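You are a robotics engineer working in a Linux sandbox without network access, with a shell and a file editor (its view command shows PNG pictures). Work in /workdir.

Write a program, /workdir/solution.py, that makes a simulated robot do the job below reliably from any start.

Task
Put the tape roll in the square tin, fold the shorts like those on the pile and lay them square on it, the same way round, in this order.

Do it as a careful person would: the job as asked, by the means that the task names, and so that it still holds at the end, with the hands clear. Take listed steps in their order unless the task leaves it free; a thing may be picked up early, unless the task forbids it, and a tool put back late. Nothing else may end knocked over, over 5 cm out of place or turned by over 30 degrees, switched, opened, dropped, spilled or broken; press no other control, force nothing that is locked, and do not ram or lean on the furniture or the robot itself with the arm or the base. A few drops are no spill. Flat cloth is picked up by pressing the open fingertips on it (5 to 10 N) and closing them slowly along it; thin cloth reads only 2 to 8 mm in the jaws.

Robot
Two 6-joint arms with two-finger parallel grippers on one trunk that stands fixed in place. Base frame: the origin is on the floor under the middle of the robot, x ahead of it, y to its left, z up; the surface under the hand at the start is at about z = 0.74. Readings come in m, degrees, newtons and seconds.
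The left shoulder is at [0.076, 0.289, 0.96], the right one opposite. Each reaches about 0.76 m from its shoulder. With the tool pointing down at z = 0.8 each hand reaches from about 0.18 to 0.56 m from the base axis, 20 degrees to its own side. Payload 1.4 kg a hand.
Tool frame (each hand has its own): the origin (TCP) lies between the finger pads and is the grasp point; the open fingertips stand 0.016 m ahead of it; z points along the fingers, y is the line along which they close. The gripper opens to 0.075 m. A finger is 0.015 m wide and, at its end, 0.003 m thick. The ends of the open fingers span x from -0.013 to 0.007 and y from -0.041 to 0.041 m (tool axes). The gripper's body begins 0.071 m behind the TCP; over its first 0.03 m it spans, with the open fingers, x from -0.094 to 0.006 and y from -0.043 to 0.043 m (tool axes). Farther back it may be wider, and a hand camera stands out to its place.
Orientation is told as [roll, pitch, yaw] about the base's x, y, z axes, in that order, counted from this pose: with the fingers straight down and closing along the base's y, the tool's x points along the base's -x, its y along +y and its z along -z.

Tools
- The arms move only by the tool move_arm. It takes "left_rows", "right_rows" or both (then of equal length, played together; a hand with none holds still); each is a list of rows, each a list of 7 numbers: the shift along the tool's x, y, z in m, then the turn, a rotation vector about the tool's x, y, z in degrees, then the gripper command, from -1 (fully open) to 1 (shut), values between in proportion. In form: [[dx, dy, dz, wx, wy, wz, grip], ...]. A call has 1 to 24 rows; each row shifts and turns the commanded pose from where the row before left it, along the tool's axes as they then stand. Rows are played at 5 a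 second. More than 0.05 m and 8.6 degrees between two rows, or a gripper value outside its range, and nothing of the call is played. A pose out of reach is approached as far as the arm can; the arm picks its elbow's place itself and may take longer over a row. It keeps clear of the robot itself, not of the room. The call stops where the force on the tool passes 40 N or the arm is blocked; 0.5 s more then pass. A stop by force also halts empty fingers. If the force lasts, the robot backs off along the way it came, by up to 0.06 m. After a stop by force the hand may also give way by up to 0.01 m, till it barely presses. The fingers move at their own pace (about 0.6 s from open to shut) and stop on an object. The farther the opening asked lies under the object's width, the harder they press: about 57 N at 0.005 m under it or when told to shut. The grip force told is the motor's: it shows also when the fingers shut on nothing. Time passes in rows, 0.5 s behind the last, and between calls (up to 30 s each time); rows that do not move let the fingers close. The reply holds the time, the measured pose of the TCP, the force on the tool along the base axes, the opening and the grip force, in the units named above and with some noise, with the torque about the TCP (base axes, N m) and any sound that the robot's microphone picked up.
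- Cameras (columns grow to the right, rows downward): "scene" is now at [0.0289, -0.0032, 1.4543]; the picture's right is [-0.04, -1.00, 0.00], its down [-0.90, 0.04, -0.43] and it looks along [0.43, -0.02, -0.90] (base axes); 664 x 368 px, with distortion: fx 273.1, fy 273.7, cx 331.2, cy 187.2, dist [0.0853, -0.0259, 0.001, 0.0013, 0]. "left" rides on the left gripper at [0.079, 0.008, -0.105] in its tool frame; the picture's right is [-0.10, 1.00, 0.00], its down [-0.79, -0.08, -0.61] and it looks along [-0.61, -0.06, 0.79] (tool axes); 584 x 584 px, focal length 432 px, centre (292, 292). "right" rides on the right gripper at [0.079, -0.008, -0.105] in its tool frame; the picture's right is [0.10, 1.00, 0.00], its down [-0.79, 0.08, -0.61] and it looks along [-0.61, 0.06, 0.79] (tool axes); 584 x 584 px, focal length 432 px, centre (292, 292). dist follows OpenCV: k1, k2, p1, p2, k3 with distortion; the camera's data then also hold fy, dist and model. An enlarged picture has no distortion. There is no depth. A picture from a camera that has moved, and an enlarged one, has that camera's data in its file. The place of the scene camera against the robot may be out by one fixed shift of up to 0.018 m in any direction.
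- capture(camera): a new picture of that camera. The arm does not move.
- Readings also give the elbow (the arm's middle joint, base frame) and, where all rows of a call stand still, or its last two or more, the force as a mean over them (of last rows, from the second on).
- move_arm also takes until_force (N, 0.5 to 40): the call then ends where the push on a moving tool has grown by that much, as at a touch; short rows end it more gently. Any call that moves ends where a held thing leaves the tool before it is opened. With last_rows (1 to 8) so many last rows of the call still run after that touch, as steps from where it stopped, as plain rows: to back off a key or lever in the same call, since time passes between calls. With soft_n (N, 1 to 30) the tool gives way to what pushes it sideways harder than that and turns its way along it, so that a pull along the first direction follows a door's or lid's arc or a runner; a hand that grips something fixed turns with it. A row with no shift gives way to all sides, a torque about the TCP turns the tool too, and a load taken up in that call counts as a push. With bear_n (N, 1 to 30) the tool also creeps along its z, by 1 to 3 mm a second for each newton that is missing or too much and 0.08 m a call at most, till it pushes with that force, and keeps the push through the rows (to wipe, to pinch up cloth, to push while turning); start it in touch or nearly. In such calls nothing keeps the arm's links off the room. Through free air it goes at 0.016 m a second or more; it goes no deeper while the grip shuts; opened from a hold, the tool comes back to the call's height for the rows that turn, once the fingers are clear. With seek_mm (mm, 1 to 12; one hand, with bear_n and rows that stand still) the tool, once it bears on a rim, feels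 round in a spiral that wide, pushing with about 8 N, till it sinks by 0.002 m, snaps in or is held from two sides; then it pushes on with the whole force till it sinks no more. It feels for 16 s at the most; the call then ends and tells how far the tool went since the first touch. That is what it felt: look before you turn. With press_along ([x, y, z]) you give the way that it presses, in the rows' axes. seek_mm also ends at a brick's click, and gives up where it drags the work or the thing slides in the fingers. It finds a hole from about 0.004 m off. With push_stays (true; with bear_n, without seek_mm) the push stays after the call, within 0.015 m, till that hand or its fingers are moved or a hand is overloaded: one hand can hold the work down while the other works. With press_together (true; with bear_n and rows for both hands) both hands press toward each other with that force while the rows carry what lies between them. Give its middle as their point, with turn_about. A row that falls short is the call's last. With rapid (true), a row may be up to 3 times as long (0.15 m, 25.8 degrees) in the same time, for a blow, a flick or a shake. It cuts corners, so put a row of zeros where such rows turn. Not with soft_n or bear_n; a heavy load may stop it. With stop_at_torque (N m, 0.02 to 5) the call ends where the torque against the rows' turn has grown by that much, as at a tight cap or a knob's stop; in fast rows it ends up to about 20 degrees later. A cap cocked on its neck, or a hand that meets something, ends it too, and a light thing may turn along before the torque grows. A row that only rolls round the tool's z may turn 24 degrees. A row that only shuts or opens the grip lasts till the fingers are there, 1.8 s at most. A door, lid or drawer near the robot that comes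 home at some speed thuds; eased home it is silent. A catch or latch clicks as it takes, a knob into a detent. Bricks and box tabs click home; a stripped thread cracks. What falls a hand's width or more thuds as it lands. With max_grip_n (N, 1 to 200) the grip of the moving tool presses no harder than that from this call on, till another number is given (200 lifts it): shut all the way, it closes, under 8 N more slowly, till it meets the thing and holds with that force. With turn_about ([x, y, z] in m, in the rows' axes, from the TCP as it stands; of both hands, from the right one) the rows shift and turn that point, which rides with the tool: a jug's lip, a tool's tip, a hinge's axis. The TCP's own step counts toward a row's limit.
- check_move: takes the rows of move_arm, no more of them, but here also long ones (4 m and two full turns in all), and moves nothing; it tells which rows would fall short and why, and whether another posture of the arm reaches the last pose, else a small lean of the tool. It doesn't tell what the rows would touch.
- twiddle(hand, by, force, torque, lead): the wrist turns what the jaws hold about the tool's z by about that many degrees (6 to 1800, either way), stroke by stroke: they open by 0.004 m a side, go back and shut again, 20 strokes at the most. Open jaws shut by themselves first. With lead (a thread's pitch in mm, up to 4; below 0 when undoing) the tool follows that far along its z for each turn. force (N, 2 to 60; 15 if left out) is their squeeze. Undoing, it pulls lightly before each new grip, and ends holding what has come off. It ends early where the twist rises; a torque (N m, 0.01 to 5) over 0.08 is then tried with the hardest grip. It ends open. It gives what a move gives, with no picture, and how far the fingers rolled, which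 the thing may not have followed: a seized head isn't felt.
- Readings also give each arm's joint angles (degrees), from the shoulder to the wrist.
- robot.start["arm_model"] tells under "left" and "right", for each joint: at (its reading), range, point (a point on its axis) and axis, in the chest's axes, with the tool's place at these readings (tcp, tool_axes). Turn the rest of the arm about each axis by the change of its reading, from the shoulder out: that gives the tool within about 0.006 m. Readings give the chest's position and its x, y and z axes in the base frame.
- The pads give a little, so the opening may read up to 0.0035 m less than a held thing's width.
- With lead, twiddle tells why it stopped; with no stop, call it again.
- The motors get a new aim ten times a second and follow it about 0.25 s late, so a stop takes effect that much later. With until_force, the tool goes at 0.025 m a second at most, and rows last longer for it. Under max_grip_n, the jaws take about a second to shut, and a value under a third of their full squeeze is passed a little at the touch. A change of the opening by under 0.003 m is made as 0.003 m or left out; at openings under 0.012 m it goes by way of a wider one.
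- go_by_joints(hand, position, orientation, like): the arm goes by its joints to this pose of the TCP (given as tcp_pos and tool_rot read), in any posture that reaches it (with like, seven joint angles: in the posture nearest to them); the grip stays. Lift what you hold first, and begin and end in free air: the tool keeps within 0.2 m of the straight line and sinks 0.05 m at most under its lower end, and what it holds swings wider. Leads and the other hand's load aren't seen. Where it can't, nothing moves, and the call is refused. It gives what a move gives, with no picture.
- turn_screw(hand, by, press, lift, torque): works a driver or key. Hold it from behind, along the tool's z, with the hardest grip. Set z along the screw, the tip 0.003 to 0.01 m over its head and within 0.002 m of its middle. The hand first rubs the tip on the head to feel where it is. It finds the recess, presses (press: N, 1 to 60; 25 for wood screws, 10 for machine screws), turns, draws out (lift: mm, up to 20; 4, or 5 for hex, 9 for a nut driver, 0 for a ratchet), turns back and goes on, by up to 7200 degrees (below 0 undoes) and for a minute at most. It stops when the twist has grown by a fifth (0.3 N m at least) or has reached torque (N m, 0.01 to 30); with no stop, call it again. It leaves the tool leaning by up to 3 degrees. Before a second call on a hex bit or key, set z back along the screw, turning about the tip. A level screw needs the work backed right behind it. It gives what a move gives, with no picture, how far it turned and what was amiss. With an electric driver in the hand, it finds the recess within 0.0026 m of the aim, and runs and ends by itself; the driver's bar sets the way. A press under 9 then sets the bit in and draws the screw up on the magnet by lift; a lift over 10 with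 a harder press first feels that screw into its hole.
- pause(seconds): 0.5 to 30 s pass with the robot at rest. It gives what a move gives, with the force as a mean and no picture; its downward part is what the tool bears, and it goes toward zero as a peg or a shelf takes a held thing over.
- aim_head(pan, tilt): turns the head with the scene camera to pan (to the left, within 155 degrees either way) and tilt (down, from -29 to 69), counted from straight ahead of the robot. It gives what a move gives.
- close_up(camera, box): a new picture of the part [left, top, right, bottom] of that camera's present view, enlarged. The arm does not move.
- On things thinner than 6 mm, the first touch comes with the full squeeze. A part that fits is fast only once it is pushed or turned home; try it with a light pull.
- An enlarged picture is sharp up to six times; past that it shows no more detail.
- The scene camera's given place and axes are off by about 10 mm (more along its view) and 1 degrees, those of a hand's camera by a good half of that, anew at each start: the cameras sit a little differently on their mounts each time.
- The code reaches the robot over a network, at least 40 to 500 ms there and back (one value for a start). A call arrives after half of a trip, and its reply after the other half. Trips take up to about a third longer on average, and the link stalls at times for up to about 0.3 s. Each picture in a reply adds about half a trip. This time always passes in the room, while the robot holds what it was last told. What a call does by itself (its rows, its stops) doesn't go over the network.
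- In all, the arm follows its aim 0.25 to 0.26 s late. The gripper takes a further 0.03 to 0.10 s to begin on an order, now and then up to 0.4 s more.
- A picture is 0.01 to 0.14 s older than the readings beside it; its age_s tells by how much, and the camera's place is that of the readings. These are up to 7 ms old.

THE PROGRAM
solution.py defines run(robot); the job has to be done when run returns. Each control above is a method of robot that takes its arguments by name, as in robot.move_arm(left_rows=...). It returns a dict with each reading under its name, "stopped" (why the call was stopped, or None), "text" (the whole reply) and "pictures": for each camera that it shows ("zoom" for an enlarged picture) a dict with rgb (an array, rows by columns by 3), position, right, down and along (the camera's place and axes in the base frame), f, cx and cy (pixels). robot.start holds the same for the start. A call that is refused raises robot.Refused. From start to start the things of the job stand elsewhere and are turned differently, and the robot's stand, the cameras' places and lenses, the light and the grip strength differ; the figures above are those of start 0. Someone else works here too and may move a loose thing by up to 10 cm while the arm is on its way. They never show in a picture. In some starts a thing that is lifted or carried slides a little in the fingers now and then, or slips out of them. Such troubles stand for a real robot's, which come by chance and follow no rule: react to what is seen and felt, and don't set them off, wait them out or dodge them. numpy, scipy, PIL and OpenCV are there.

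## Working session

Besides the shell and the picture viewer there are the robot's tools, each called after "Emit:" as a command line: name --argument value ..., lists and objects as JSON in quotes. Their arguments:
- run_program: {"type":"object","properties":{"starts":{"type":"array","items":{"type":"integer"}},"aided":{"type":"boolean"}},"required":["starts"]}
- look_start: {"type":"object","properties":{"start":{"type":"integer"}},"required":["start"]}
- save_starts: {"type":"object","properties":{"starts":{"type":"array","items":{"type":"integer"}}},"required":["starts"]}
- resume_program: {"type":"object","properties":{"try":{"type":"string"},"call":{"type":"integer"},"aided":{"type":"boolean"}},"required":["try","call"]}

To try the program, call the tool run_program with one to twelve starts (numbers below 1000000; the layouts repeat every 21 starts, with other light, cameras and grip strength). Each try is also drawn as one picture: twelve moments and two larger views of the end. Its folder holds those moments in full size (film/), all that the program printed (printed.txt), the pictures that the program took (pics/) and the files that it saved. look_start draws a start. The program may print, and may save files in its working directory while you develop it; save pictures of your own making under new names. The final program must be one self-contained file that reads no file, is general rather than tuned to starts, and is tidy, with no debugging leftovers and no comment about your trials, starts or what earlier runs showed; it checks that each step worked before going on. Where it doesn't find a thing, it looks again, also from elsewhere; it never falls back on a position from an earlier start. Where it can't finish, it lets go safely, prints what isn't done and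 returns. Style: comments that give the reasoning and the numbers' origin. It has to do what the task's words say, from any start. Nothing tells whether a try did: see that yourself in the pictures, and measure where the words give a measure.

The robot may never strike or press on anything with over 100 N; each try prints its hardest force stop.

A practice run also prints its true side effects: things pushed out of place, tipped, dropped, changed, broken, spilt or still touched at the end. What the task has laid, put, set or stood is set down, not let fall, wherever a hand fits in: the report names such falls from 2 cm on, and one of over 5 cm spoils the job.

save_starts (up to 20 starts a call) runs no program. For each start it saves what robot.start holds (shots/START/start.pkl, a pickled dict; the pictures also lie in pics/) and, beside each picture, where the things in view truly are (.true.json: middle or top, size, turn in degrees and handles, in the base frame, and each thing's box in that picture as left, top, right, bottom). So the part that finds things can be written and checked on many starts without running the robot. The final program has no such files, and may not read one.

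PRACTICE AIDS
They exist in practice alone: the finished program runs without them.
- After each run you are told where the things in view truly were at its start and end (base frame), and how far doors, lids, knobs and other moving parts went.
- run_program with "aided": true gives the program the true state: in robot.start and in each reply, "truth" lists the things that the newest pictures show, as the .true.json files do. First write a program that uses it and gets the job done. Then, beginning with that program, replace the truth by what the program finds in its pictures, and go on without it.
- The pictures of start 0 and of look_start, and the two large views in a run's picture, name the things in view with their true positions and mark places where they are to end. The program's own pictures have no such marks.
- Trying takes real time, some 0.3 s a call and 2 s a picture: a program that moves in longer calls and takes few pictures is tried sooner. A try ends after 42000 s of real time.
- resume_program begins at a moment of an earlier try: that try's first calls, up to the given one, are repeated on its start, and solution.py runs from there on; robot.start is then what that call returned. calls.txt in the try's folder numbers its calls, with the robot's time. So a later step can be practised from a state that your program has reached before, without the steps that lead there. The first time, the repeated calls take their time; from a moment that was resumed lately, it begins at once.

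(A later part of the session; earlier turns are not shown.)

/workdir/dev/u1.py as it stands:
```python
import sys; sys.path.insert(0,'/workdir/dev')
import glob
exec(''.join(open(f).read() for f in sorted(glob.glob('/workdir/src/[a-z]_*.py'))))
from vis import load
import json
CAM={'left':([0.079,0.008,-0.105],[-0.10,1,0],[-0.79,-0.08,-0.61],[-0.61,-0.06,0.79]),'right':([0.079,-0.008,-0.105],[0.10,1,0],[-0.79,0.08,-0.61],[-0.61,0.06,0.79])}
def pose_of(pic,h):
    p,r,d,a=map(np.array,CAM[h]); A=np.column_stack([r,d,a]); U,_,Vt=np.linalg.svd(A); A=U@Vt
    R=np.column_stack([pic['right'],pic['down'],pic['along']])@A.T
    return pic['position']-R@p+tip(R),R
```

```bash
cd /workdir; cat src/a_geometry.py src/b_arms.py
```

```text
"""Put the tape roll in the tin, fold the shorts and lay them on the pile.

The shorts on the pile are folded twice: one leg over the other, then the legs
under the seat, so that the waistband shows on top at the far side. The left
hand makes the first fold in one stroke. For the second, both hands pinch up
the fold line and lift it, so that seat and legs hang side by side, and spread
them on the pile from its far edge toward the robot.

The scene camera gives the layout. It and the arms' readings are each out by
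centimetres, so before every contact the hand's own camera tells where the
fingertips really are against the thing to be touched.

Lengths are in m, angles in degrees, places in the base frame. A pose is
(point, R): the middle of the fingertips' lower edge and the tool's axes.
"""
import re
from contextlib import suppress
from itertools import chain, pairwise

import cv2
import numpy as np
from scipy.ndimage import map_coordinates
from scipy.optimize import least_squares
from scipy.spatial import cKDTree
from scipy.spatial.transform import Rotation

TABLE = 0.74
OPEN = 0.075
Z = np.array([0.0, 0.0, 1.0])
DOWN = np.diag([-1.0, 1.0, -1.0])  # the tool's axes at roll, pitch and yaw 0
SIDE = {"left": 1.0, "right": -1.0}


class Failed(Exception):
    """A step could not be done; the text says why."""


def first(choices, what):
    """The first of the ways to reach something."""
    for choice in choices:
        return choice
    raise Failed(f"{what} is out of reach")


# ------------------------------------------------------------------ geometry

def norm(v):
    return np.linalg.norm(v, axis=-1)


def at(point, z):
    return np.array([point[0], point[1], z], float)


def axes(heading):
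    """The level unit vectors along a heading and to the left of it."""
    c, s = np.cos(np.radians(heading)), np.sin(np.radians(heading))
    return np.array([c, s, 0.0]), np.array([-s, c, 0.0])


def heading_of(v):
    return np.degrees(np.arctan2(v[1], v[0]))


def rot(axis, degrees):
    return Rotation.from_rotvec(np.asarray(axis) / norm(axis) * degrees, degrees=True).as_matrix()


def turn_between(A, B):
    """The rotation vector from axes A to axes B, in A's axes."""
    return Rotation.from_matrix(A.T @ B).as_rotvec(degrees=True)


def slerp(A, B, t):
    return A @ Rotation.from_rotvec(t * turn_between(A, B), degrees=True).as_matrix()


def tool(heading, lean=0.0, roll=0.0):
    """Fingers down, their tips leaning toward a heading, rolled about themselves."""
    return rot(Z, heading) @ rot([0, 1, 0], -lean) @ rot(Z, roll) @ DOWN


def tip(R):
    """From the TCP to the lowest part of the fingers' ends (x -0.013 to 0.007, z 0.016)."""
    return R @ [np.clip(-0.003 - 0.1 * R[2, 0], -0.013, 0.007), 0, 0.016]


# ---------------------------------------------------------------- kinematics

# Link lengths and joint ranges, read off robot.start["arm_model"].
SHOULDER, UPPER_ARM, FOREARM, WRIST, HAND, HAND_OFFSET = 0.02, 0.264, 0.2522, 0.074, 0.1663, 0.044
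ELBOW_STRAIGHT = 13.76
LOWEST = np.array([-150, -85, 0, -84, -84, -115])
HIGHEST = np.array([150, 116, 172, 84, 84, 115])
# Shoulder to wrist is 0.516 with a straight elbow. Plans keep some of that in hand.
EASY, FULL = 0.495, 0.511
STIFFNESS = np.array([80, 80, 80, 20, 20, 20])  # N m/rad: the joints' give under a press


def base(hand):
    return np.array([0.06, 0.3 * SIDE[hand], 0.96])


def bearing(hand, point):
    return heading_of(point - base(hand))


def joints(hand, point, R):
    """The joint angles for a pose, and the stretch from shoulder to wrist that it takes."""
    wrist = point - tip(R) - HAND * R[:, 2] - HAND_OFFSET * R[:, 0] - base(hand)
    out, across = axes(heading_of(wrist))
    sideways = R[:, 2] @ across
    link = R[:, 2] - sideways * across
    link /= norm(link)
    r, h = (wrist - WRIST * link) @ out - SHOULDER, (wrist - WRIST * link)[2]
    stretch, a, b = np.hypot(r, h), UPPER_ARM, FOREARM
    rise = np.arctan2(h, r) + np.arccos(np.clip((a * a + stretch ** 2 - b * b) / (2 * a * stretch), -1, 1))
    bend = np.arccos(np.clip((stretch ** 2 - a * a - b * b) / (2 * a * b), -1, 1))
    q2, q3 = 90 - np.degrees(rise), ELBOW_STRAIGHT + np.degrees(bend)
    q4 = np.degrees(np.arctan2(-link[2], link @ out)) + 90 - q2 - q3
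    x = np.cross(across, link)
    q6 = np.degrees(np.arctan2(np.cross(x, R[:, 0]) @ R[:, 2], x @ R[:, 0]))
    return np.array([heading_of(wrist), q2, q3, q4, np.degrees(np.arcsin(sideways)), q6]), stretch


def pose_at(hand, q):
    out, across = axes(q[0])
    upper, fore, link = (rot(across, -rise) @ out for rise in
                         (90 - q[1], 90 + ELBOW_STRAIGHT - q[1] - q[2], 90 - q[1] - q[2] - q[3]))
    z = np.cos(np.radians(q[4])) * link + np.sin(np.radians(q[4])) * across
    x = rot(z, q[5]) @ np.cross(across, link)
    R = np.column_stack([x, np.cross(z, x), z])
    wrist = base(hand) + SHOULDER * out + UPPER_ARM * upper + FOREARM * fore + WRIST * link
    return wrist + HAND * z + HAND_OFFSET * x + tip(R), R


def reaches(hand, point, R, limit=EASY):
    q, stretch = joints(hand, point, R)
    return stretch <= limit and np.all(q > LOWEST) and np.all(q < HIGHEST)


def leaned(hand, points, R):
    """R with the fingertips leaning outward just enough to reach all the points."""
    across = axes(bearing(hand, points[0]))[1]
    leans = (rot(across, -lean) @ R for lean in range(0, 80, 2))
    return first((Q for Q in leans if all(reaches(hand, p, Q) for p in points)), f"the place {np.round(points[0], 2)}")


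def stretched(hand, point, R, limit=EASY):
    """R turned as little as needed toward the arm's own line, or None if nothing reaches."""
    if reaches(hand, point, R, limit):
        return R
    away = point - base(hand)
    straight = tool(bearing(hand, point) - 10 * SIDE[hand],
                    90 + np.degrees(np.arctan2(away[2], norm(away[:2]))), -90 * SIDE[hand])
    turned = (slerp(R, straight, t) for t in np.linspace(0.025, 1, 40))
    return next((Q for Q in turned if reaches(hand, point, Q, limit)), None)


def pitched(hand, point, R, axis, most):
    """R with the fingertips swung forward: less so close to the robot, and more in line with the arm far out."""
    near = (rot(axis, -pitch) @ R for pitch in np.arange(most, 20, -2))
    far = (stretched(hand, point, rot(axis, -most) @ R, limit) for limit in (0.492, 0.497, 0.502, 0.506))
    return first(chain((Q for Q in near if reaches(hand, point, Q, 0.492)), (Q for Q in far if Q is not None)), "the pile")


def pressing(hand, point, R, force):
    """The command that makes the soft arm rest at a pose and press straight down there.

    Aiming straight below the table would also skid and tilt the fingers, since
    the wrist gives four times as easily as the shoulder.
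    """
    q = joints(hand, point, R)[0]
    lever = np.array([pose_at(hand, q + d)[0][2] - pose_at(hand, q - d)[0][2] for d in np.eye(6) / 2])
    return pose_at(hand, q - np.degrees(force * np.degrees(lever) / STIFFNESS))


# -------------------------------------------------------------------- motion

class Arms:
    """Plays paths given in the base frame. A waypoint is (point, R, opening)."""

    def __init__(self, robot):
        self.robot = robot
        self.reply = robot.pause(seconds=0.5)
        self.aim = {h: (*self.pose(h), OPEN if self.width(h) > 0.06 else 0.0) for h in SIDE}

    def pose(self, hand):
        R = Rotation.from_euler("xyz", self.reply[hand + "_tool_rot"], degrees=True).as_matrix() @ DOWN
        return self.reply[hand + "_tcp_pos"] + tip(R), R

    def width(self, hand):
        return self.reply[hand + "_width"]

    def rows(self, paths, speed):
        """Cuts the paths into steps that move_arm takes: [(index, {hand: (row, waypoint)})]."""
        steps, last = [], dict(self.aim)
        for index, goals in enumerate(zip(*paths.values())):
            legs = {h: (last[h], goal) for h, goal in zip(paths, goals)}
            count = 1 + int(max(max(norm(q - tip(Q) - p + tip(R)) / 0.0495, norm(turn_between(R, Q)) / 8.5)
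                                for (p, R, _), (q, Q, _) in legs.values()) / speed)
            for t in np.arange(1, count + 1) / count:
                step = {}
                for h, ((p, R, _), (q, Q, opening)) in legs.items():
                    way, before, S = q - tip(Q) - p + tip(R), last[h][1], slerp(R, Q, t)
                    last[h] = (p - tip(R) + t * way + tip(S), S, opening)
                    row = [*before.T @ way / count, *turn_between(before, S), np.clip(1 - 2 * opening / OPEN, -1, 1)]
                    step[h] = ([round(float(x), 6) for x in row], last[h])
                steps.append((index, step))
        return steps

    def play(self, paths, cloth=False, **options):
        """Plays the hands' paths together and tells whether they ran to their end.

        Cloth that settles in the jaws is reported as having left them, so with
        cloth such a stop is played through; the caller checks the opening.
        """
        def eased(hand, point, R, opening):
            for short in np.arange(0, 0.08, 0.005):
                nearer = point - short * axes(bearing(hand, point))[0]
                Q = stretched(hand, nearer, R, FULL)
                if Q is not None:
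                    return nearer, Q, opening
            return point, R, opening

        paths = {h: [eased(h, *w) for w in path] for h, path in paths.items()}
        for _ in range(12):
            steps = self.rows(paths, 3 if options.get("rapid") else 1)
            batch = steps[:24]
            self.reply = self.robot.move_arm(**{h + "_rows": [s[h][0] for _, s in batch] for h in paths}, **options)
            stop = self.reply["stopped"] or next((k for k in self.reply if "out of reach" in k), None)
            if stop:
                row = re.search(r"row (\d+)", stop)
                index, step = batch[min(int(row.group(1)), len(batch)) - 1 if row else 0]
                self.aim.update({h: step[h][1] for h in paths})
                # After a stop the rows count from where the arms are, also those of an arm that stood still.
                self.aim.update({h: (*self.pose(h), self.aim[h][2]) for h in (SIDE if self.reply["stopped"] else paths)})
                if not (cloth and "left the tool" in stop):
                    return False
            else:
                self.aim.update({h: batch[-1][1][h][1] for h in paths})
                if len(steps) == len(batch):
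                    return True
                index = steps[24][0]
            paths = {h: path[index:] for h, path in paths.items()}
        return False

    def go(self, goals, step=0.04, **options):
        """Straight lines to a waypoint for each hand, in rows of the given length."""
        count = 1 + int(max(norm(goal[0] - self.aim[h][0]) for h, goal in goals.items()) / step)
        return self.play({h: [(self.aim[h][0] + t * (p - self.aim[h][0]), slerp(self.aim[h][1], R, t), opening)
                              for t in np.arange(1, count + 1) / count]
                          for h, (p, R, opening) in goals.items()}, **options)

    def shift(self, hands, by, **options):
        return self.go({h: (self.aim[h][0] + by, *self.aim[h][1:]) for h in hands}, **options)

    def grip(self, hands, *openings, **options):
        return self.play({h: [(*self.aim[h][:2], w) for w in openings] for h in hands}, **options)

    def travel(self, goals):
        """A quick way through free air. Even steps of the joints keep within their ranges."""
        ends = {h: (joints(h, *self.aim[h][:2])[0], joints(h, *goal[:2])[0]) for h, goal in goals.items()}
        count = 1 + int(max(np.max(abs(b - a) / [9, 11, 15, 18, 18, 22]) for a, b in ends.values()))
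        paths = {h: [] for h in goals}
        for h, (a, b) in ends.items():
            start, end = self.aim[h][0], goals[h][0]
            for t in np.arange(1, count) / count:
                q = a + t * (b - a)
                arch = min(0.06, 0.3 * norm((end - start)[:2])) * np.sin(np.pi * t)
                while pose_at(h, q)[0][2] < min(start[2] + t * (end[2] - start[2]) + arch, 0.92) and q[1] > LOWEST[1]:
                    q[1] -= 1
                paths[h].append((*pose_at(h, q), goals[h][2]))
            paths[h].append(goals[h])
        return self.play(paths, rapid=True)

    def park(self, hands=SIDE):
        """Swings the open hands up and outward, out of the scene camera's view of the table."""
        goals = {h: (at(base(h) + 0.3 * axes(75 * SIDE[h])[0], 0.99), tool(75 * SIDE[h], 10), OPEN) for h in hands}
        goals = {h: goal for h, goal in goals.items() if norm(goal[0] - self.aim[h][0]) > 0.02}
        if goals and not self.travel(goals):
            for h in goals:
                self.shift([h], 0.05 * Z)
                self.travel({h: goals[h]})
```

```bash
cd /workdir; cat src/c_vision.py
```

```text
# -------------------------------------------------------------------- vision

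LENGTH = 0.473  # of the shorts, from the waist edge to the hems
PLATE = 0.16  # the dark plate that carries the arms juts out this far, 0.11 above the table
CELL = 0.002  # of a top view: a little finer than the scene camera's pixels on the table


def project(pic, points):
    d = np.asarray(points, float) - pic["position"]
    depth = np.maximum(d @ pic["along"], 1e-3)
    x, y = d @ pic["right"] / depth, d @ pic["down"] / depth
    if "dist" in pic:
        k1, k2, p1, p2, k3 = pic["dist"]
        r2 = np.minimum(x * x + y * y, 2.5)  # outside the picture the polynomial would fold back
        s = 1 + k1 * r2 + k2 * r2 ** 2 + k3 * r2 ** 3
        x, y = x * s + 2 * p1 * x * y + p2 * (r2 + 2 * x * x), y * s + p1 * (r2 + 2 * y * y) + 2 * p2 * x * y
    return np.stack([pic["f"] * x + pic["cx"], pic.get("fy", pic["f"]) * y + pic["cy"]], -1)


def ground(pic, pixels, z):
    """Where the rays through pixels of an undistorted picture meet the height z."""
    x, y = ((pixels - [pic["cx"], pic["cy"]]) / pic["f"]).T
    rays = pic["along"] + np.outer(x, pic["right"]) + np.outer(y, pic["down"])
    return pic["position"] + rays * ((z - pic["position"][2]) / np.minimum(rays[:, 2], -1e-3))[:, None]


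def on_table(pic):
    """The place on the table for each pixel."""
    shape = pic["rgb"].shape
    return ground(pic, np.indices(shape[:2])[::-1].reshape(2, -1).T, TABLE).reshape(shape)


def moved(pic, shift, turn=(0, 0, 0), about=(0, 0, 0)):
    """The picture with its camera shifted, and turned (in radians) about a point."""
    Q = Rotation.from_rotvec(turn).as_matrix()
    return {**pic, "position": about + Q @ (np.asarray(pic["position"]) - about) + shift,
            **{k: Q @ pic[k] for k in ("right", "down", "along")}}


def channels(rgb):
    return np.moveaxis(cv2.GaussianBlur(np.asarray(rgb, np.float32), (0, 0), 0.8), -1, 0)


def blue(rgb):
    """Cloth. The colour tests are ratios, for any light, with a floor against grain."""
    r, g, b = channels(rgb)
    return np.uint8(b - np.maximum(r, g) > 7 + 0.11 * b)


def red(rgb):
    r, g, b = channels(rgb)
    return np.uint8(r - np.maximum(g, b) > 8 + 0.3 * r)


def square(size):
    return np.ones((size, size), np.uint8)


class TopView:
    """A picture redrawn from above, as if all in it lay at the height z."""

    def __init__(self, pic, z, low=(0.05, -0.7), high=(1.05, 0.8)):
        self.low = np.array(low[:2])
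        X, Y = np.meshgrid(np.arange(low[0], high[0], CELL), np.arange(low[1], high[1], CELL))
        pixels = np.float32(project(pic, np.stack([X, Y, np.full_like(X, z)], -1)))
        self.seen = cv2.remap(pic.get("free", np.ones(pic["rgb"].shape[:2], np.uint8)), pixels, None, cv2.INTER_NEAREST)
        self.rgb = cv2.remap(np.float32(pic["rgb"]), pixels, None, cv2.INTER_LINEAR)

    def cell(self, points):
        return (np.asarray(points)[..., :2] - self.low) / CELL

    def place(self, cells):
        xy = self.low + np.asarray(cells, float) * CELL
        return np.concatenate([xy, np.zeros_like(xy[..., :1])], -1)


def find_tape(pic, **region):
    """The middle of the red ring, 0.05 across and 0.019 high, or None."""
    view = TopView(pic, TABLE + 0.01, **region)
    rings = cv2.findContours(red(view.rgb), cv2.RETR_EXTERNAL, cv2.CHAIN_APPROX_NONE)[0]
    found = []
    for ring in rings:
        m = cv2.moments(cv2.convexHull(ring))
        area = m["m00"] * CELL ** 2  # 0.002 from above, more with its side in view
        if 0.0012 < area < 0.0045 and cv2.minEnclosingCircle(ring)[1] * CELL < 0.045:
            found.append((abs(area - 0.0025), view.place([m["m10"] / m["m00"], m["m01"] / m["m00"]])))
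    return min(found, key=lambda f: f[0])[1] if found else None


def find_tin(pic, least, **region):
    """The middle and heading of the tin, or None.

    Its colour is much like the table's, so it is found by its rim: four edges
    in a square of 0.108, 0.03 up, round a plain floor. Four clear edges score 1.
    """
    view = TopView(pic, TABLE + 0.03, **region)
    usable = cv2.erode(view.seen & ~(blue(view.rgb) | red(view.rgb)), square(7))
    gy, gx = np.gradient(np.log(channels(view.rgb)[0] + 15) / 0.05)
    X, Y = np.meshgrid(*[np.arange(-40, 41) * CELL] * 2)

    def mean(contrast, where):
        return cv2.filter2D(np.float32(np.tanh(np.maximum(contrast, 0)) * usable), -1,
                            np.float32(where / where.sum()), borderType=cv2.BORDER_CONSTANT).clip(0)

    clutter = mean(np.hypot(gx, gy), np.hypot(X, Y) < 0.03)
    best = None
    for heading in range(-45, 45, 5):
        sides = [mean(abs(c * gx + s * gy) - abs(c * gy - s * gx),
                      (abs(c * X + s * Y - 0.054) < 0.0026) & (abs(c * Y - s * X) < 0.046))
                 for c, s, _ in (axes(heading + a)[0] for a in (0, 90, 180, 270))]
        _, score, _, cell = cv2.minMaxLoc(np.mean(np.sqrt(sides), axis=0) ** 2 - 0.5 * clutter)
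        if score > least:
            least, best = score, (view.place(cell), heading)
    return best


class Cloth:
    """A patch of cloth in a scene picture, taken as an upright slab between two heights."""

    def __init__(self, view, contour, levels):
        self.view, self.levels = view, levels
        self.outline = view.place(contour[:, 0])
        self.area = cv2.contourArea(contour) * CELL ** 2
        self.mask = mask = cv2.drawContours(np.zeros_like(view.seen), [contour], 0, 1, -1)
        outside, inside = (cv2.distanceTransform(m, cv2.DIST_L2, cv2.DIST_MASK_PRECISE) for m in (1 - mask, mask))
        self.field = cv2.GaussianBlur(outside - inside, (0, 0), 1.0) * CELL

    def distance(self, points):
        """How far the points lie outside the outline; below 0 inside."""
        cells = self.view.cell(points)[:, ::-1]
        within = np.clip(cells, 0, np.array(self.field.shape) - 1)
        return map_coordinates(self.field, within.T, order=1) + norm(cells - within) * CELL


def cloths(pic, low, high):
    """The garments that a scene picture shows whole, for edges this far above the table."""
    views = [TopView(pic, TABLE + z) for z in (low, high)]
    mask = cv2.morphologyEx(blue(views[0].rgb) & blue(views[1].rgb), cv2.MORPH_OPEN, square(3))
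    found = [Cloth(views[0], c, (TABLE + low, TABLE + high))
             for c in cv2.findContours(mask, cv2.RETR_EXTERNAL, cv2.CHAIN_APPROX_NONE)[0]
             if cv2.contourArea(c) * CELL ** 2 > 0.04]  # folded shorts cover 0.07 square metres
    return [c for c in found if views[0].seen[cv2.dilate(c.mask, square(5)) > 0].all()]


def edge(outline, out, start, end):
    """A point on the outline's side that faces `out`, between two fractions of its breadth, and its normal."""
    along = outline @ np.cross(Z, out)
    cuts = along.min() + np.ptp(along) * np.linspace(start, end, 16)
    strips = (outline[(along >= a) & (along <= b)] for a, b in zip(cuts, cuts[1:]))
    points = np.array([strip[np.argmax(strip @ out)] for strip in strips if len(strip)])
    dx, dy, x, y = cv2.fitLine(np.float32(points[:, :2] * 1000), cv2.DIST_HUBER, 0, 0.01, 0.001)[:, 0]
    normal = np.array([dy, -dx, 0], float)
    return np.array([x, y, 0]) / 1000, normal * np.sign(normal @ out)


class Frame:
    """Level axes that lie with a garment: u toward the waistband, v to the left."""

    def __init__(self, cloth, origin, heading):
        self.cloth, self.origin, self.heading = cloth, origin, heading
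        self.u, self.v = axes(heading)

    def point(self, u, v, z=TABLE):
        return at(self.origin + u * self.u + v * self.v, z)

    def coordinates(self, points):
        return (points - self.origin) @ self.u, (points - self.origin) @ self.v


def pile_frame(cloth):
    """From the pile's near left corner, where its two folds meet.

    The heading comes from the left and far sides: the near one also shows the lower pair.
    """
    outline = cloth.outline
    u, v = axes(min(range(-44, 45), key=lambda a: np.prod(np.ptp(outline @ np.transpose(axes(a)), axis=0))))
    near, (left, to_left), (_, ahead) = edge(outline, -u, 0.1, 0.8)[0], edge(outline, v, 0.15, 0.85), edge(outline, u, 0.5, 0.92)
    heading = (heading_of(to_left) - 90 + heading_of(ahead)) / 2
    u, v = axes(heading)
    return Frame(cloth, (near @ u) * u + (left @ v) * v, heading)


def shorts_frame(cloth):
    """From the middle of the flat shorts' waist edge, along the line that they are symmetric about."""
    outline = cloth.outline
    waist, ahead = edge(outline, axes(0)[0], 0.38, 0.62)
    upper = outline[(waist - outline) @ ahead < 0.4][::3]  # the robot's own plate may hide the hems
    tree = cKDTree(outline)

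    def mismatch(x):
        v = axes(x[0])[1]
        return tree.query(upper - 2 * np.outer(upper @ v - x[1], v))[0]

    across = upper @ axes(heading_of(ahead))[1]
    heading, middle = least_squares(mismatch, [heading_of(ahead), (across.max() + across.min()) / 2],
                                    x_scale=[1, 0.005], loss="soft_l1", f_scale=0.003).x
    u, v = axes(heading)
    top = outline[(abs(outline @ v - middle) < 0.15) & (outline @ u > np.max(outline @ u) - 0.04)]
    return Frame(cloth, np.median(top @ u) * u + middle * v, heading)


def with_hems(cloth, shorts):
    """The shorts' patch, with the legs continued to their full length where the robot's dark plate hides them."""
    view = cloth.view
    bright = channels(view.rgb).min(axis=0)
    hidden = np.uint8(bright < 0.5 * np.median(bright[cv2.dilate(cloth.mask, square(21)) > cloth.mask]))
    hidden = cv2.dilate(cv2.morphologyEx(hidden & ~blue(view.rgb), cv2.MORPH_OPEN, square(11)), square(9))
    rows, columns = np.indices(hidden.shape)
    u, v = shorts.coordinates(view.place(np.stack([columns, rows], -1)))
    mask = cloth.mask.copy()
    strips = np.round(v / CELL)
    legs = np.unique(strips[(mask > 0) & (cv2.dilate(hidden, square(7)) > 0)])
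    mask[(hidden > 0) & np.isin(strips, legs) & (u > -LENGTH) & (u < -LENGTH / 2)] = 1
    return Cloth(view, max(cv2.findContours(mask, cv2.RETR_EXTERNAL, cv2.CHAIN_APPROX_NONE)[0], key=len), cloth.levels)


def mount_error(pic, point, R):
    """How far a hand's camera sits from its given place (tool axes), or None.

    It is the shift that puts the open fingertips where they show against cloth.
    """
    tips = np.array([point - tip(R) + R @ [0.007, y, 0.016] for y in (-0.039, 0.039)])
    bright = channels(pic["rgb"]).max(axis=0)
    cloth = cv2.medianBlur(blue(pic["rgb"]), 5)
    if not cloth.any():
        return None
    dark = cv2.morphologyEx(np.uint8(bright < np.median(bright[cloth > 0])) & ~cloth, cv2.MORPH_OPEN, square(7))
    seen = []
    for corner in project(pic, tips).astype(int) - 80:  # a centimetre of error is about 30 pixels
        _, labels, stats, _ = cv2.connectedComponentsWithStats(dark[corner[1]:corner[1] + 200, corner[0]:corner[0] + 160])
        if len(stats) < 2:
            return None
        rows, columns = np.nonzero(labels == 1 + np.argmax(stats[1:, cv2.CC_STAT_AREA]))
        seen.append(corner + [columns[rows < rows.min() + 4].mean(), rows.min() - 1])
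    fit = least_squares(lambda d: (project(moved(pic, R @ d), tips) - seen).ravel(), np.zeros(3), x_scale=0.01)
    return fit.x if abs(fit.fun).max() < 8 else None


def free_view(pic, point, R, opening):
    """The part of a hand's picture that its fingers and its body leave free."""
    def pixels(corners):
        return project(pic, point - tip(R) + np.array(corners) @ R.T).astype(np.int32)

    free = np.zeros(pic["rgb"].shape[:2], np.uint8)
    free[4:pixels([[0.006, 0, -0.045]])[0, 1], 4:-4] = 1
    finger = np.array([[0.007, 0.037, 0.016], [0.007, 0.042, 0.016], [-0.013, 0.036, 0.016],
                       [-0.05, 0.034, -0.06], [0.007, 0.066, -0.045]]) - [0, (OPEN - opening) / 2, 0]
    for side in (-1, 1):
        hull = cv2.convexHull(pixels(finger * [1, side, 1]))
        cv2.polylines(cv2.fillPoly(free, [hull], 0), [hull], True, 0, 30)
    return free


def cloth_mask(pic):
    """The cloth in a hand's picture, and where it could show."""
    cloth = cv2.medianBlur(blue(pic["rgb"]), 7)
    bright = channels(pic["rgb"]).max(axis=0)
    bright /= np.percentile(bright[cloth > 0], 70) if cloth.any() else 255
    hidden = PLATE + (0.07 if pic["position"][0] < PLATE + 0.04 else -0.04)  # from behind its edge, the plate hides more
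    plate = np.uint8((bright < 0.7) & (on_table(pic)[..., 0] < hidden)) & ~cloth
    free = pic["free"] & ~cv2.dilate(cv2.morphologyEx(plate, cv2.MORPH_OPEN, square(17)), square(21))
    # Deep shade on cloth and the gaps between its layers are too dark to show a colour.
    cloth |= (bright < 0.2) & cv2.dilate(cloth, square(61))
    cloth |= cv2.morphologyEx(cloth, cv2.MORPH_CLOSE, square(31)) & (bright < 0.5)
    patches = cv2.connectedComponents(free & ~cloth)[1]
    cloth |= (np.bincount(patches.ravel(), (bright < 0.5).ravel() - 0.9) > 0)[patches]
    patches = cv2.connectedComponents(cv2.morphologyEx(cloth & free, cv2.MORPH_CLOSE, square(9)))[1]
    large = np.bincount(patches.ravel(), blue(pic["rgb"]).ravel()) > 2000  # not the blue specks about the room
    return np.uint8(large[patches] & (patches > 0)), cv2.erode(free, square(5))


def notch(pic, point):
    """By how many pixels the edge of lifted cloth is drawn in toward the fingertips.

    A ply that the jaws have missed hangs below them with a straight edge.
    """
    column, row = project(pic, point).astype(int)
    patches = cv2.connectedComponents(cv2.morphologyEx(cv2.medianBlur(blue(pic["rgb"]), 7), cv2.MORPH_CLOSE, square(11)))[1]
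    held = np.isin(patches, patches[row:row + 40]) & (patches > 0)
    held[row] = True
    top = held.argmax(axis=0)
    return top[column - 35:column + 35].max() - top[[column - 130, column + 130]].mean()


def locate(pic, point, R, garments, likely=(0.02, 0.02, 0.009, 0.045, 0.045, 0.055)):
    """The true pose, among the scene picture's garments, of a hand that reads (point, R), or None.

    The hand is shifted, and turned about its wrist, where most of its error
    arises, till the cloth's edges in its picture fall on their outlines.
    The likely sizes of shift and turn are in m and radians.
    """
    cloth, free = cloth_mask(pic)
    wrist = point - (HAND + WRIST / 2) * R[:, 2]

    def sample(mask, spacing):
        pixels = np.argwhere(mask)[:, ::-1]
        return pixels[np.unique(pixels // spacing @ [1000, 1], return_index=True)[1]]

    def distance(error, pixels):
        """From the outlines, against the doubt that grows with slant (for the cloth's height) and range."""
        camera = moved(pic, *np.split(error * likely, 2), wrist)
        rays = ground(camera, pixels, TABLE) - camera["position"]
        doubt = 0.001 + 0.003 * norm(rays[:, :2]) / abs(rays[:, 2]) + 0.005 * np.minimum(norm(rays), 0.6)
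        return np.min([g.distance(ground(camera, pixels, z)) for g in garments for z in g.levels], axis=0) / doubt

    area, rim = sample(free, 20), sample((cv2.dilate(cloth, square(3)) - cloth) & free, 10)
    if len(rim) < 25:
        return None
    sign = np.where(cloth[area[:, 1], area[:, 0]], 1, -1)

    def refined(error):
        """Neighbours on an edge err alike, so each counts half; the arctangent mutes strays, gently at first."""
        for reach in (2, 1):
            fit = least_squares(lambda e: np.r_[reach * np.arctan(distance(e, rim) / 2 / reach), e], error, max_nfev=20)
            error = fit.x
        return fit

    # An outline with steps in it nearly fits in several ways, so the best of many guesses are all followed up.
    guesses = sorted(np.random.default_rng(0).normal(size=(400, 6)) * [1.5, 1.5, 1, 1, 1, 1],
                     key=lambda error: np.clip(distance(error, area) * sign, 0, 3).sum() + error @ error)
    fit = min(map(refined, guesses[:12]), key=lambda f: f.cost)
    shift, turn = np.split(fit.x * likely, 2)
    Q = Rotation.from_rotvec(turn).as_matrix()
    fitting = np.mean(abs(distance(fit.x, rim)) < 1.5)
    effect = np.c_[np.eye(3), np.cross(np.eye(3), point - wrist).T] * likely
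    unsure = np.sqrt(np.diag(effect @ np.linalg.inv(fit.jac.T @ fit.jac) @ effect.T))  # large along a lone straight edge
    return (wrist + shift + Q @ (point - wrist), Q @ R) if fitting > 0.7 and unsure.max() < 0.009 else None
```

```bash
cd /workdir; cat dev/hook.py dev/e6.py dev/logs.sh dev/piles.py dev/build.py; ls runs | tail -30
```

```text
# ==== development only
import sys, pickle, builtins, time, traceback
LOG = open('log.txt', 'w')
def log(*a): builtins.print(*a, file=LOG, flush=True)
HEMS = [[0.2965, 0.1975], [0.2695, 0.2555], [0.275, 0.2665], [0.214, 0.186], [0.2865, 0.2805], [0.2135, 0.282], [0.2965, 0.16], [0.277, 0.29], [0.246, 0.276], [0.187, 0.174], [0.271, 0.274], [0.255, 0.306], [0.306, 0.226], [0.194, 0.1845], [0.282, 0.234], [0.2935, 0.173], [0.212, 0.1665], [0.243, 0.248], [0.2285, 0.203], [0.2945, 0.293]]
PILES = @PILES@
def things(r):
    t = r.get("truth", []); return t["things"] if isinstance(t, dict) else t
def mm(v): return "(" + ",".join(f"{1000*x:.0f}" for x in v) + ")"
class G: pass
def setup(robot):
    G.robot = robot; G.k = None
    if not things(robot.start): log("pile ?"); return
    t = [t for t in things(robot.start) if t["name"] == "blue work shorts"][0]; C = np.array(t["own_corners"])
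    hem = at((C[0] + C[1]) / 2, 0); G.k = int(np.argmin([norm(hem[:2] - q) for q in HEMS]))
    G.shorts = Frame(None, hem, heading_of((C[2] + C[3]) / 2 - hem)); x, y, a = PILES[G.k]; G.pile = Frame(None, np.array([x, y, 0]), a)
    log("pile", G.k, x, y, a)
def report(tag, frame, zoom=True):
    c = project(G.scene, frame.point(0.2, -0.15))
    r = G.robot.close_up(camera="scene", box=[int(c[0] - 130), max(0, int(c[1] - 90)), int(c[0] + 130), int(c[1] + 100)])
    for t in things(r):
        if t["name"] == "blue work shorts":
            C = np.array(t["own_corners"] + [t["neck"]]); a, b = frame.coordinates(C)
            log(tag, " ".join(f"{n}({x*100:.1f},{y*100:.1f},{(c[2]-TABLE)*100:.1f})" for n, x, y, c in zip(("HL", "HR", "WR", "WL", "N"), a, b, C)), "top", t["top_z"], t["lies_open"], "w", mm([G.job.arms.width(h) * 10 for h in SIDE]))
def wrap(cls, name, after):
    f = getattr(cls, name)
    def g(self, *a, **k):
        r = f(self, *a, **k); after(self, r, *a, **k); return r
    setattr(cls, name, g)
def _play(self, r, paths, **k):
    if not r: log("  PLAY failed", round(self.reply["time"], 1), self.reply["stopped"], [(k, v) for k, v in self.reply.items() if "reach" in k])
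wrap(Arms, "play", _play)
wrap(Job, "sight", lambda s, r, P, *a: log("  sight", *[h[0] + mm(p - P[h][0]) + mm(P[h][1] @ turn_between(P[h][1], R) / 1000) for h, (p, R) in r.items()]))
wrap(Job, "check_cameras", lambda s, r: log("  mount", {h[0]: mm(v) for h, v in s.mount.items()}))
wrap(Job, "pick_tape", lambda s, r, *a: log("  pick", r, mm(s.arms.pose("right")[0]), s.arms.width("right")))
wrap(Job, "place_tape", lambda s, r, *a: log("  place", mm(s.arms.pose("right")[0]), s.arms.width("right"), s.arms.reply["time"]))
wrap(Job, "pinch", lambda s, r, poses, *a: log("  pinch", *[f"{h[0]} w={s.arms.width(h)*1000:.1f} d={mm(r[h][0]-p)} r={np.round(R@turn_between(R,r[h][1])).astype(int)} F={G.press[h]}" for h, (p, R) in poses.items()]))
_locate = locate
def locate(pic, point, R, garments, **k):
    r = _locate(pic, point, R, garments, **k); log("    re" if k else "    locate", None if r is None else mm(r[0] - point)); return r
class Spy:
    def __init__(s, r): s.r = r
    def __getattr__(s, n): return getattr(s.r, n)
    def move_arm(s, **k):
        t = s.r.pause(seconds=0.5)["time"] if k.get("rapid") and getattr(G, "timing", 0) else None
        r = s.r.move_arm(**k)
        if t: log("    rapid", len(k["left_rows"]), round(r["time"] - t, 2))
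        if r["stopped"]: log("    stop", round(r["time"], 1), r["stopped"][:70])
        return r
wrap(Job, "scene_picture", lambda s, r: setattr(G, "scene", r))
wrap(Job, "withdraw", lambda s, r: log("  withdraw", round(s.arms.reply["time"]), *[sys.exc_info()[1]] * (sys.exc_info()[1] is not None)))
_grip = Arms.grip
def _g(s, hands, *a, **k):
    G.press = {h: np.round(np.r_[s.reply[h + "_force"], 100 * np.array(s.reply[h + "_wrist_torque"])]).astype(int) for h in SIDE}
    return _grip(s, hands, *a, **k)
Arms.grip = _g
_init = Job.__init__
def _i(s, robot):
    setup(robot); G.job = s; _init(s, Spy(robot))
Job.__init__ = _i
def widths(): return mm([G.job.arms.width(h) * 10 for h in SIDE])
def pile_of(): return G.pile if G.k is not None else G.seen
def _taken(s, r): G.seen = r[0]; log("  lifted", widths())
wrap(Job, "take_up", _taken)
wrap(Job, "fold_in_half", lambda s, r: G.k is None or report("folded", G.shorts))
wrap(Job, "swing_down", lambda s, r, swing: log("landed", mm(G.seen.coordinates(swing[-1]["left"][0])), widths()))
def _mid(s, r, pile):
    log("  covers", r); report("mid", pile_of())
wrap(Job, "covers_far_edge", _mid)
_check = Job.check_stack
def _c(s, pile):
    s.arms.park(); report("end", pile_of()); _check(s, pile)
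Job.check_stack = _c
wrap(Job, "resight", lambda s, r, h, pile: log("at", h[0], mm([*pile.coordinates(at(r, 0)), r[2] - PILE_TOP])))
_notch = notch
def notch(*a):
    r = _notch(*a); log("notch", r); G.k is None or report("up", G.shorts); return r
r=$1; shift; for d in $(ls -d runs/${r}_start* | sort -t t -k3 -n); do echo -n "== ${d##*start} "; grep -vE "${1:-locate \(|mount}" $d/log.txt | sed -E 's/stopped in //; s/ hand\): the held thing.*/)/; s/^pile ([0-9]+).*/L\1/; s/ r=\[[^]]*\] F=\[[^]]*\]//g; s/'"'"'//g' | tr -s ' ' | cut -c1-190 | tr '\n' '|' | sed -E 's/\|( ?(landed|laid|end|folded|mid|slid))/\n\1/g'; echo; done
"""piles.py run idx cols res [kind] : top-down views in the pile's frame from the idx-th zooms, with the pile's first outline"""
exec(open('/workdir/dev/u1.py').read())
run=sys.argv[1]; idx=[int(i) for i in sys.argv[2].split(',')]; cols=int(sys.argv[3]); res=float(sys.argv[4]) if len(sys.argv)>4 else 0.0016; kind=sys.argv[5] if len(sys.argv)>5 else 'zoom'
ds=sorted(glob.glob(f'runs/{run}_start*'),key=lambda d:int(d.split('start')[1])); ims=[]
for i in idx:
  for d in ds:
    zs=sorted(glob.glob(d+f'/pics/*{kind}.png'))
    if len(zs)<abs(i): continue
    first=load(sorted(glob.glob(d+'/pics/*scene.png'))[1]); f=pile_frame(min(cloths(first,*PILED),key=lambda c:c.area))
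    B,A=np.meshgrid(np.arange(0.06,-0.38,-res),np.arange(0.35,-0.06,-res)); W=f.point(0,0,0.772)+A[...,None]*f.u+B[...,None]*f.v
    top=lambda pic: cv2.remap(pic['rgb'],np.float32(project(pic,W)),None,cv2.INTER_CUBIC)
    im=top(load(zs[i])); m=blue(im)>0; im=np.clip(255*(im/255.)**1.0*170/np.median(im[...,2][m]),0,255).astype(np.uint8)
    c=max(cv2.findContours(blue(top(first)),cv2.RETR_EXTERNAL,cv2.CHAIN_APPROX_NONE)[0],key=cv2.contourArea)
    for x,y in c[::3,0]: im[y,x]=(255,0,0)
    cv2.line(im,(5,25),(5+int(0.025/res),25),(255,0,0),2)
    cv2.putText(im,d.split('start')[1],(3,14),0,0.5,(255,0,0),2); ims.append(im)
while len(ims)%cols: ims.append(np.zeros_like(ims[0]))
cv2.imwrite('m0.png',np.vstack([np.hstack(ims[i:i+cols]) for i in range(0,len(ims),cols)])[...,::-1])
"""build.py [experiment] : joins the parts into solution.py"""
import sys,glob,pickle
s=''.join(open(f).read() for f in sorted(glob.glob('/workdir/src/[a-z]_*.py')))
if len(sys.argv)>1:
    L=pickle.load(open('/workdir/dev/layouts.pkl','rb'))
    s+=open('/workdir/dev/hook.py').read().replace('@PILES@',str([[round(float(x),4) for x in (*L[k]['o'][:2],L[k]['ppsi'])] for k in range(20)]))+open(f'/workdir/dev/{sys.argv[1]}.py').read()
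open('/workdir/solution.py','w').write(s)
022_start144
023_start147
023_start148
023_start153
023_start154
023_start156
023_start159
023_start160
023_start161
023_start162
023_start163
023_start164
023_start166
024_start148
025_start164
026_start163
027_start161
028_start148
029_start147
029_start148
029_start149
029_start150
029_start152
029_start153
029_start155
029_start158
029_start160
029_start162
029_start164
029_start165
```

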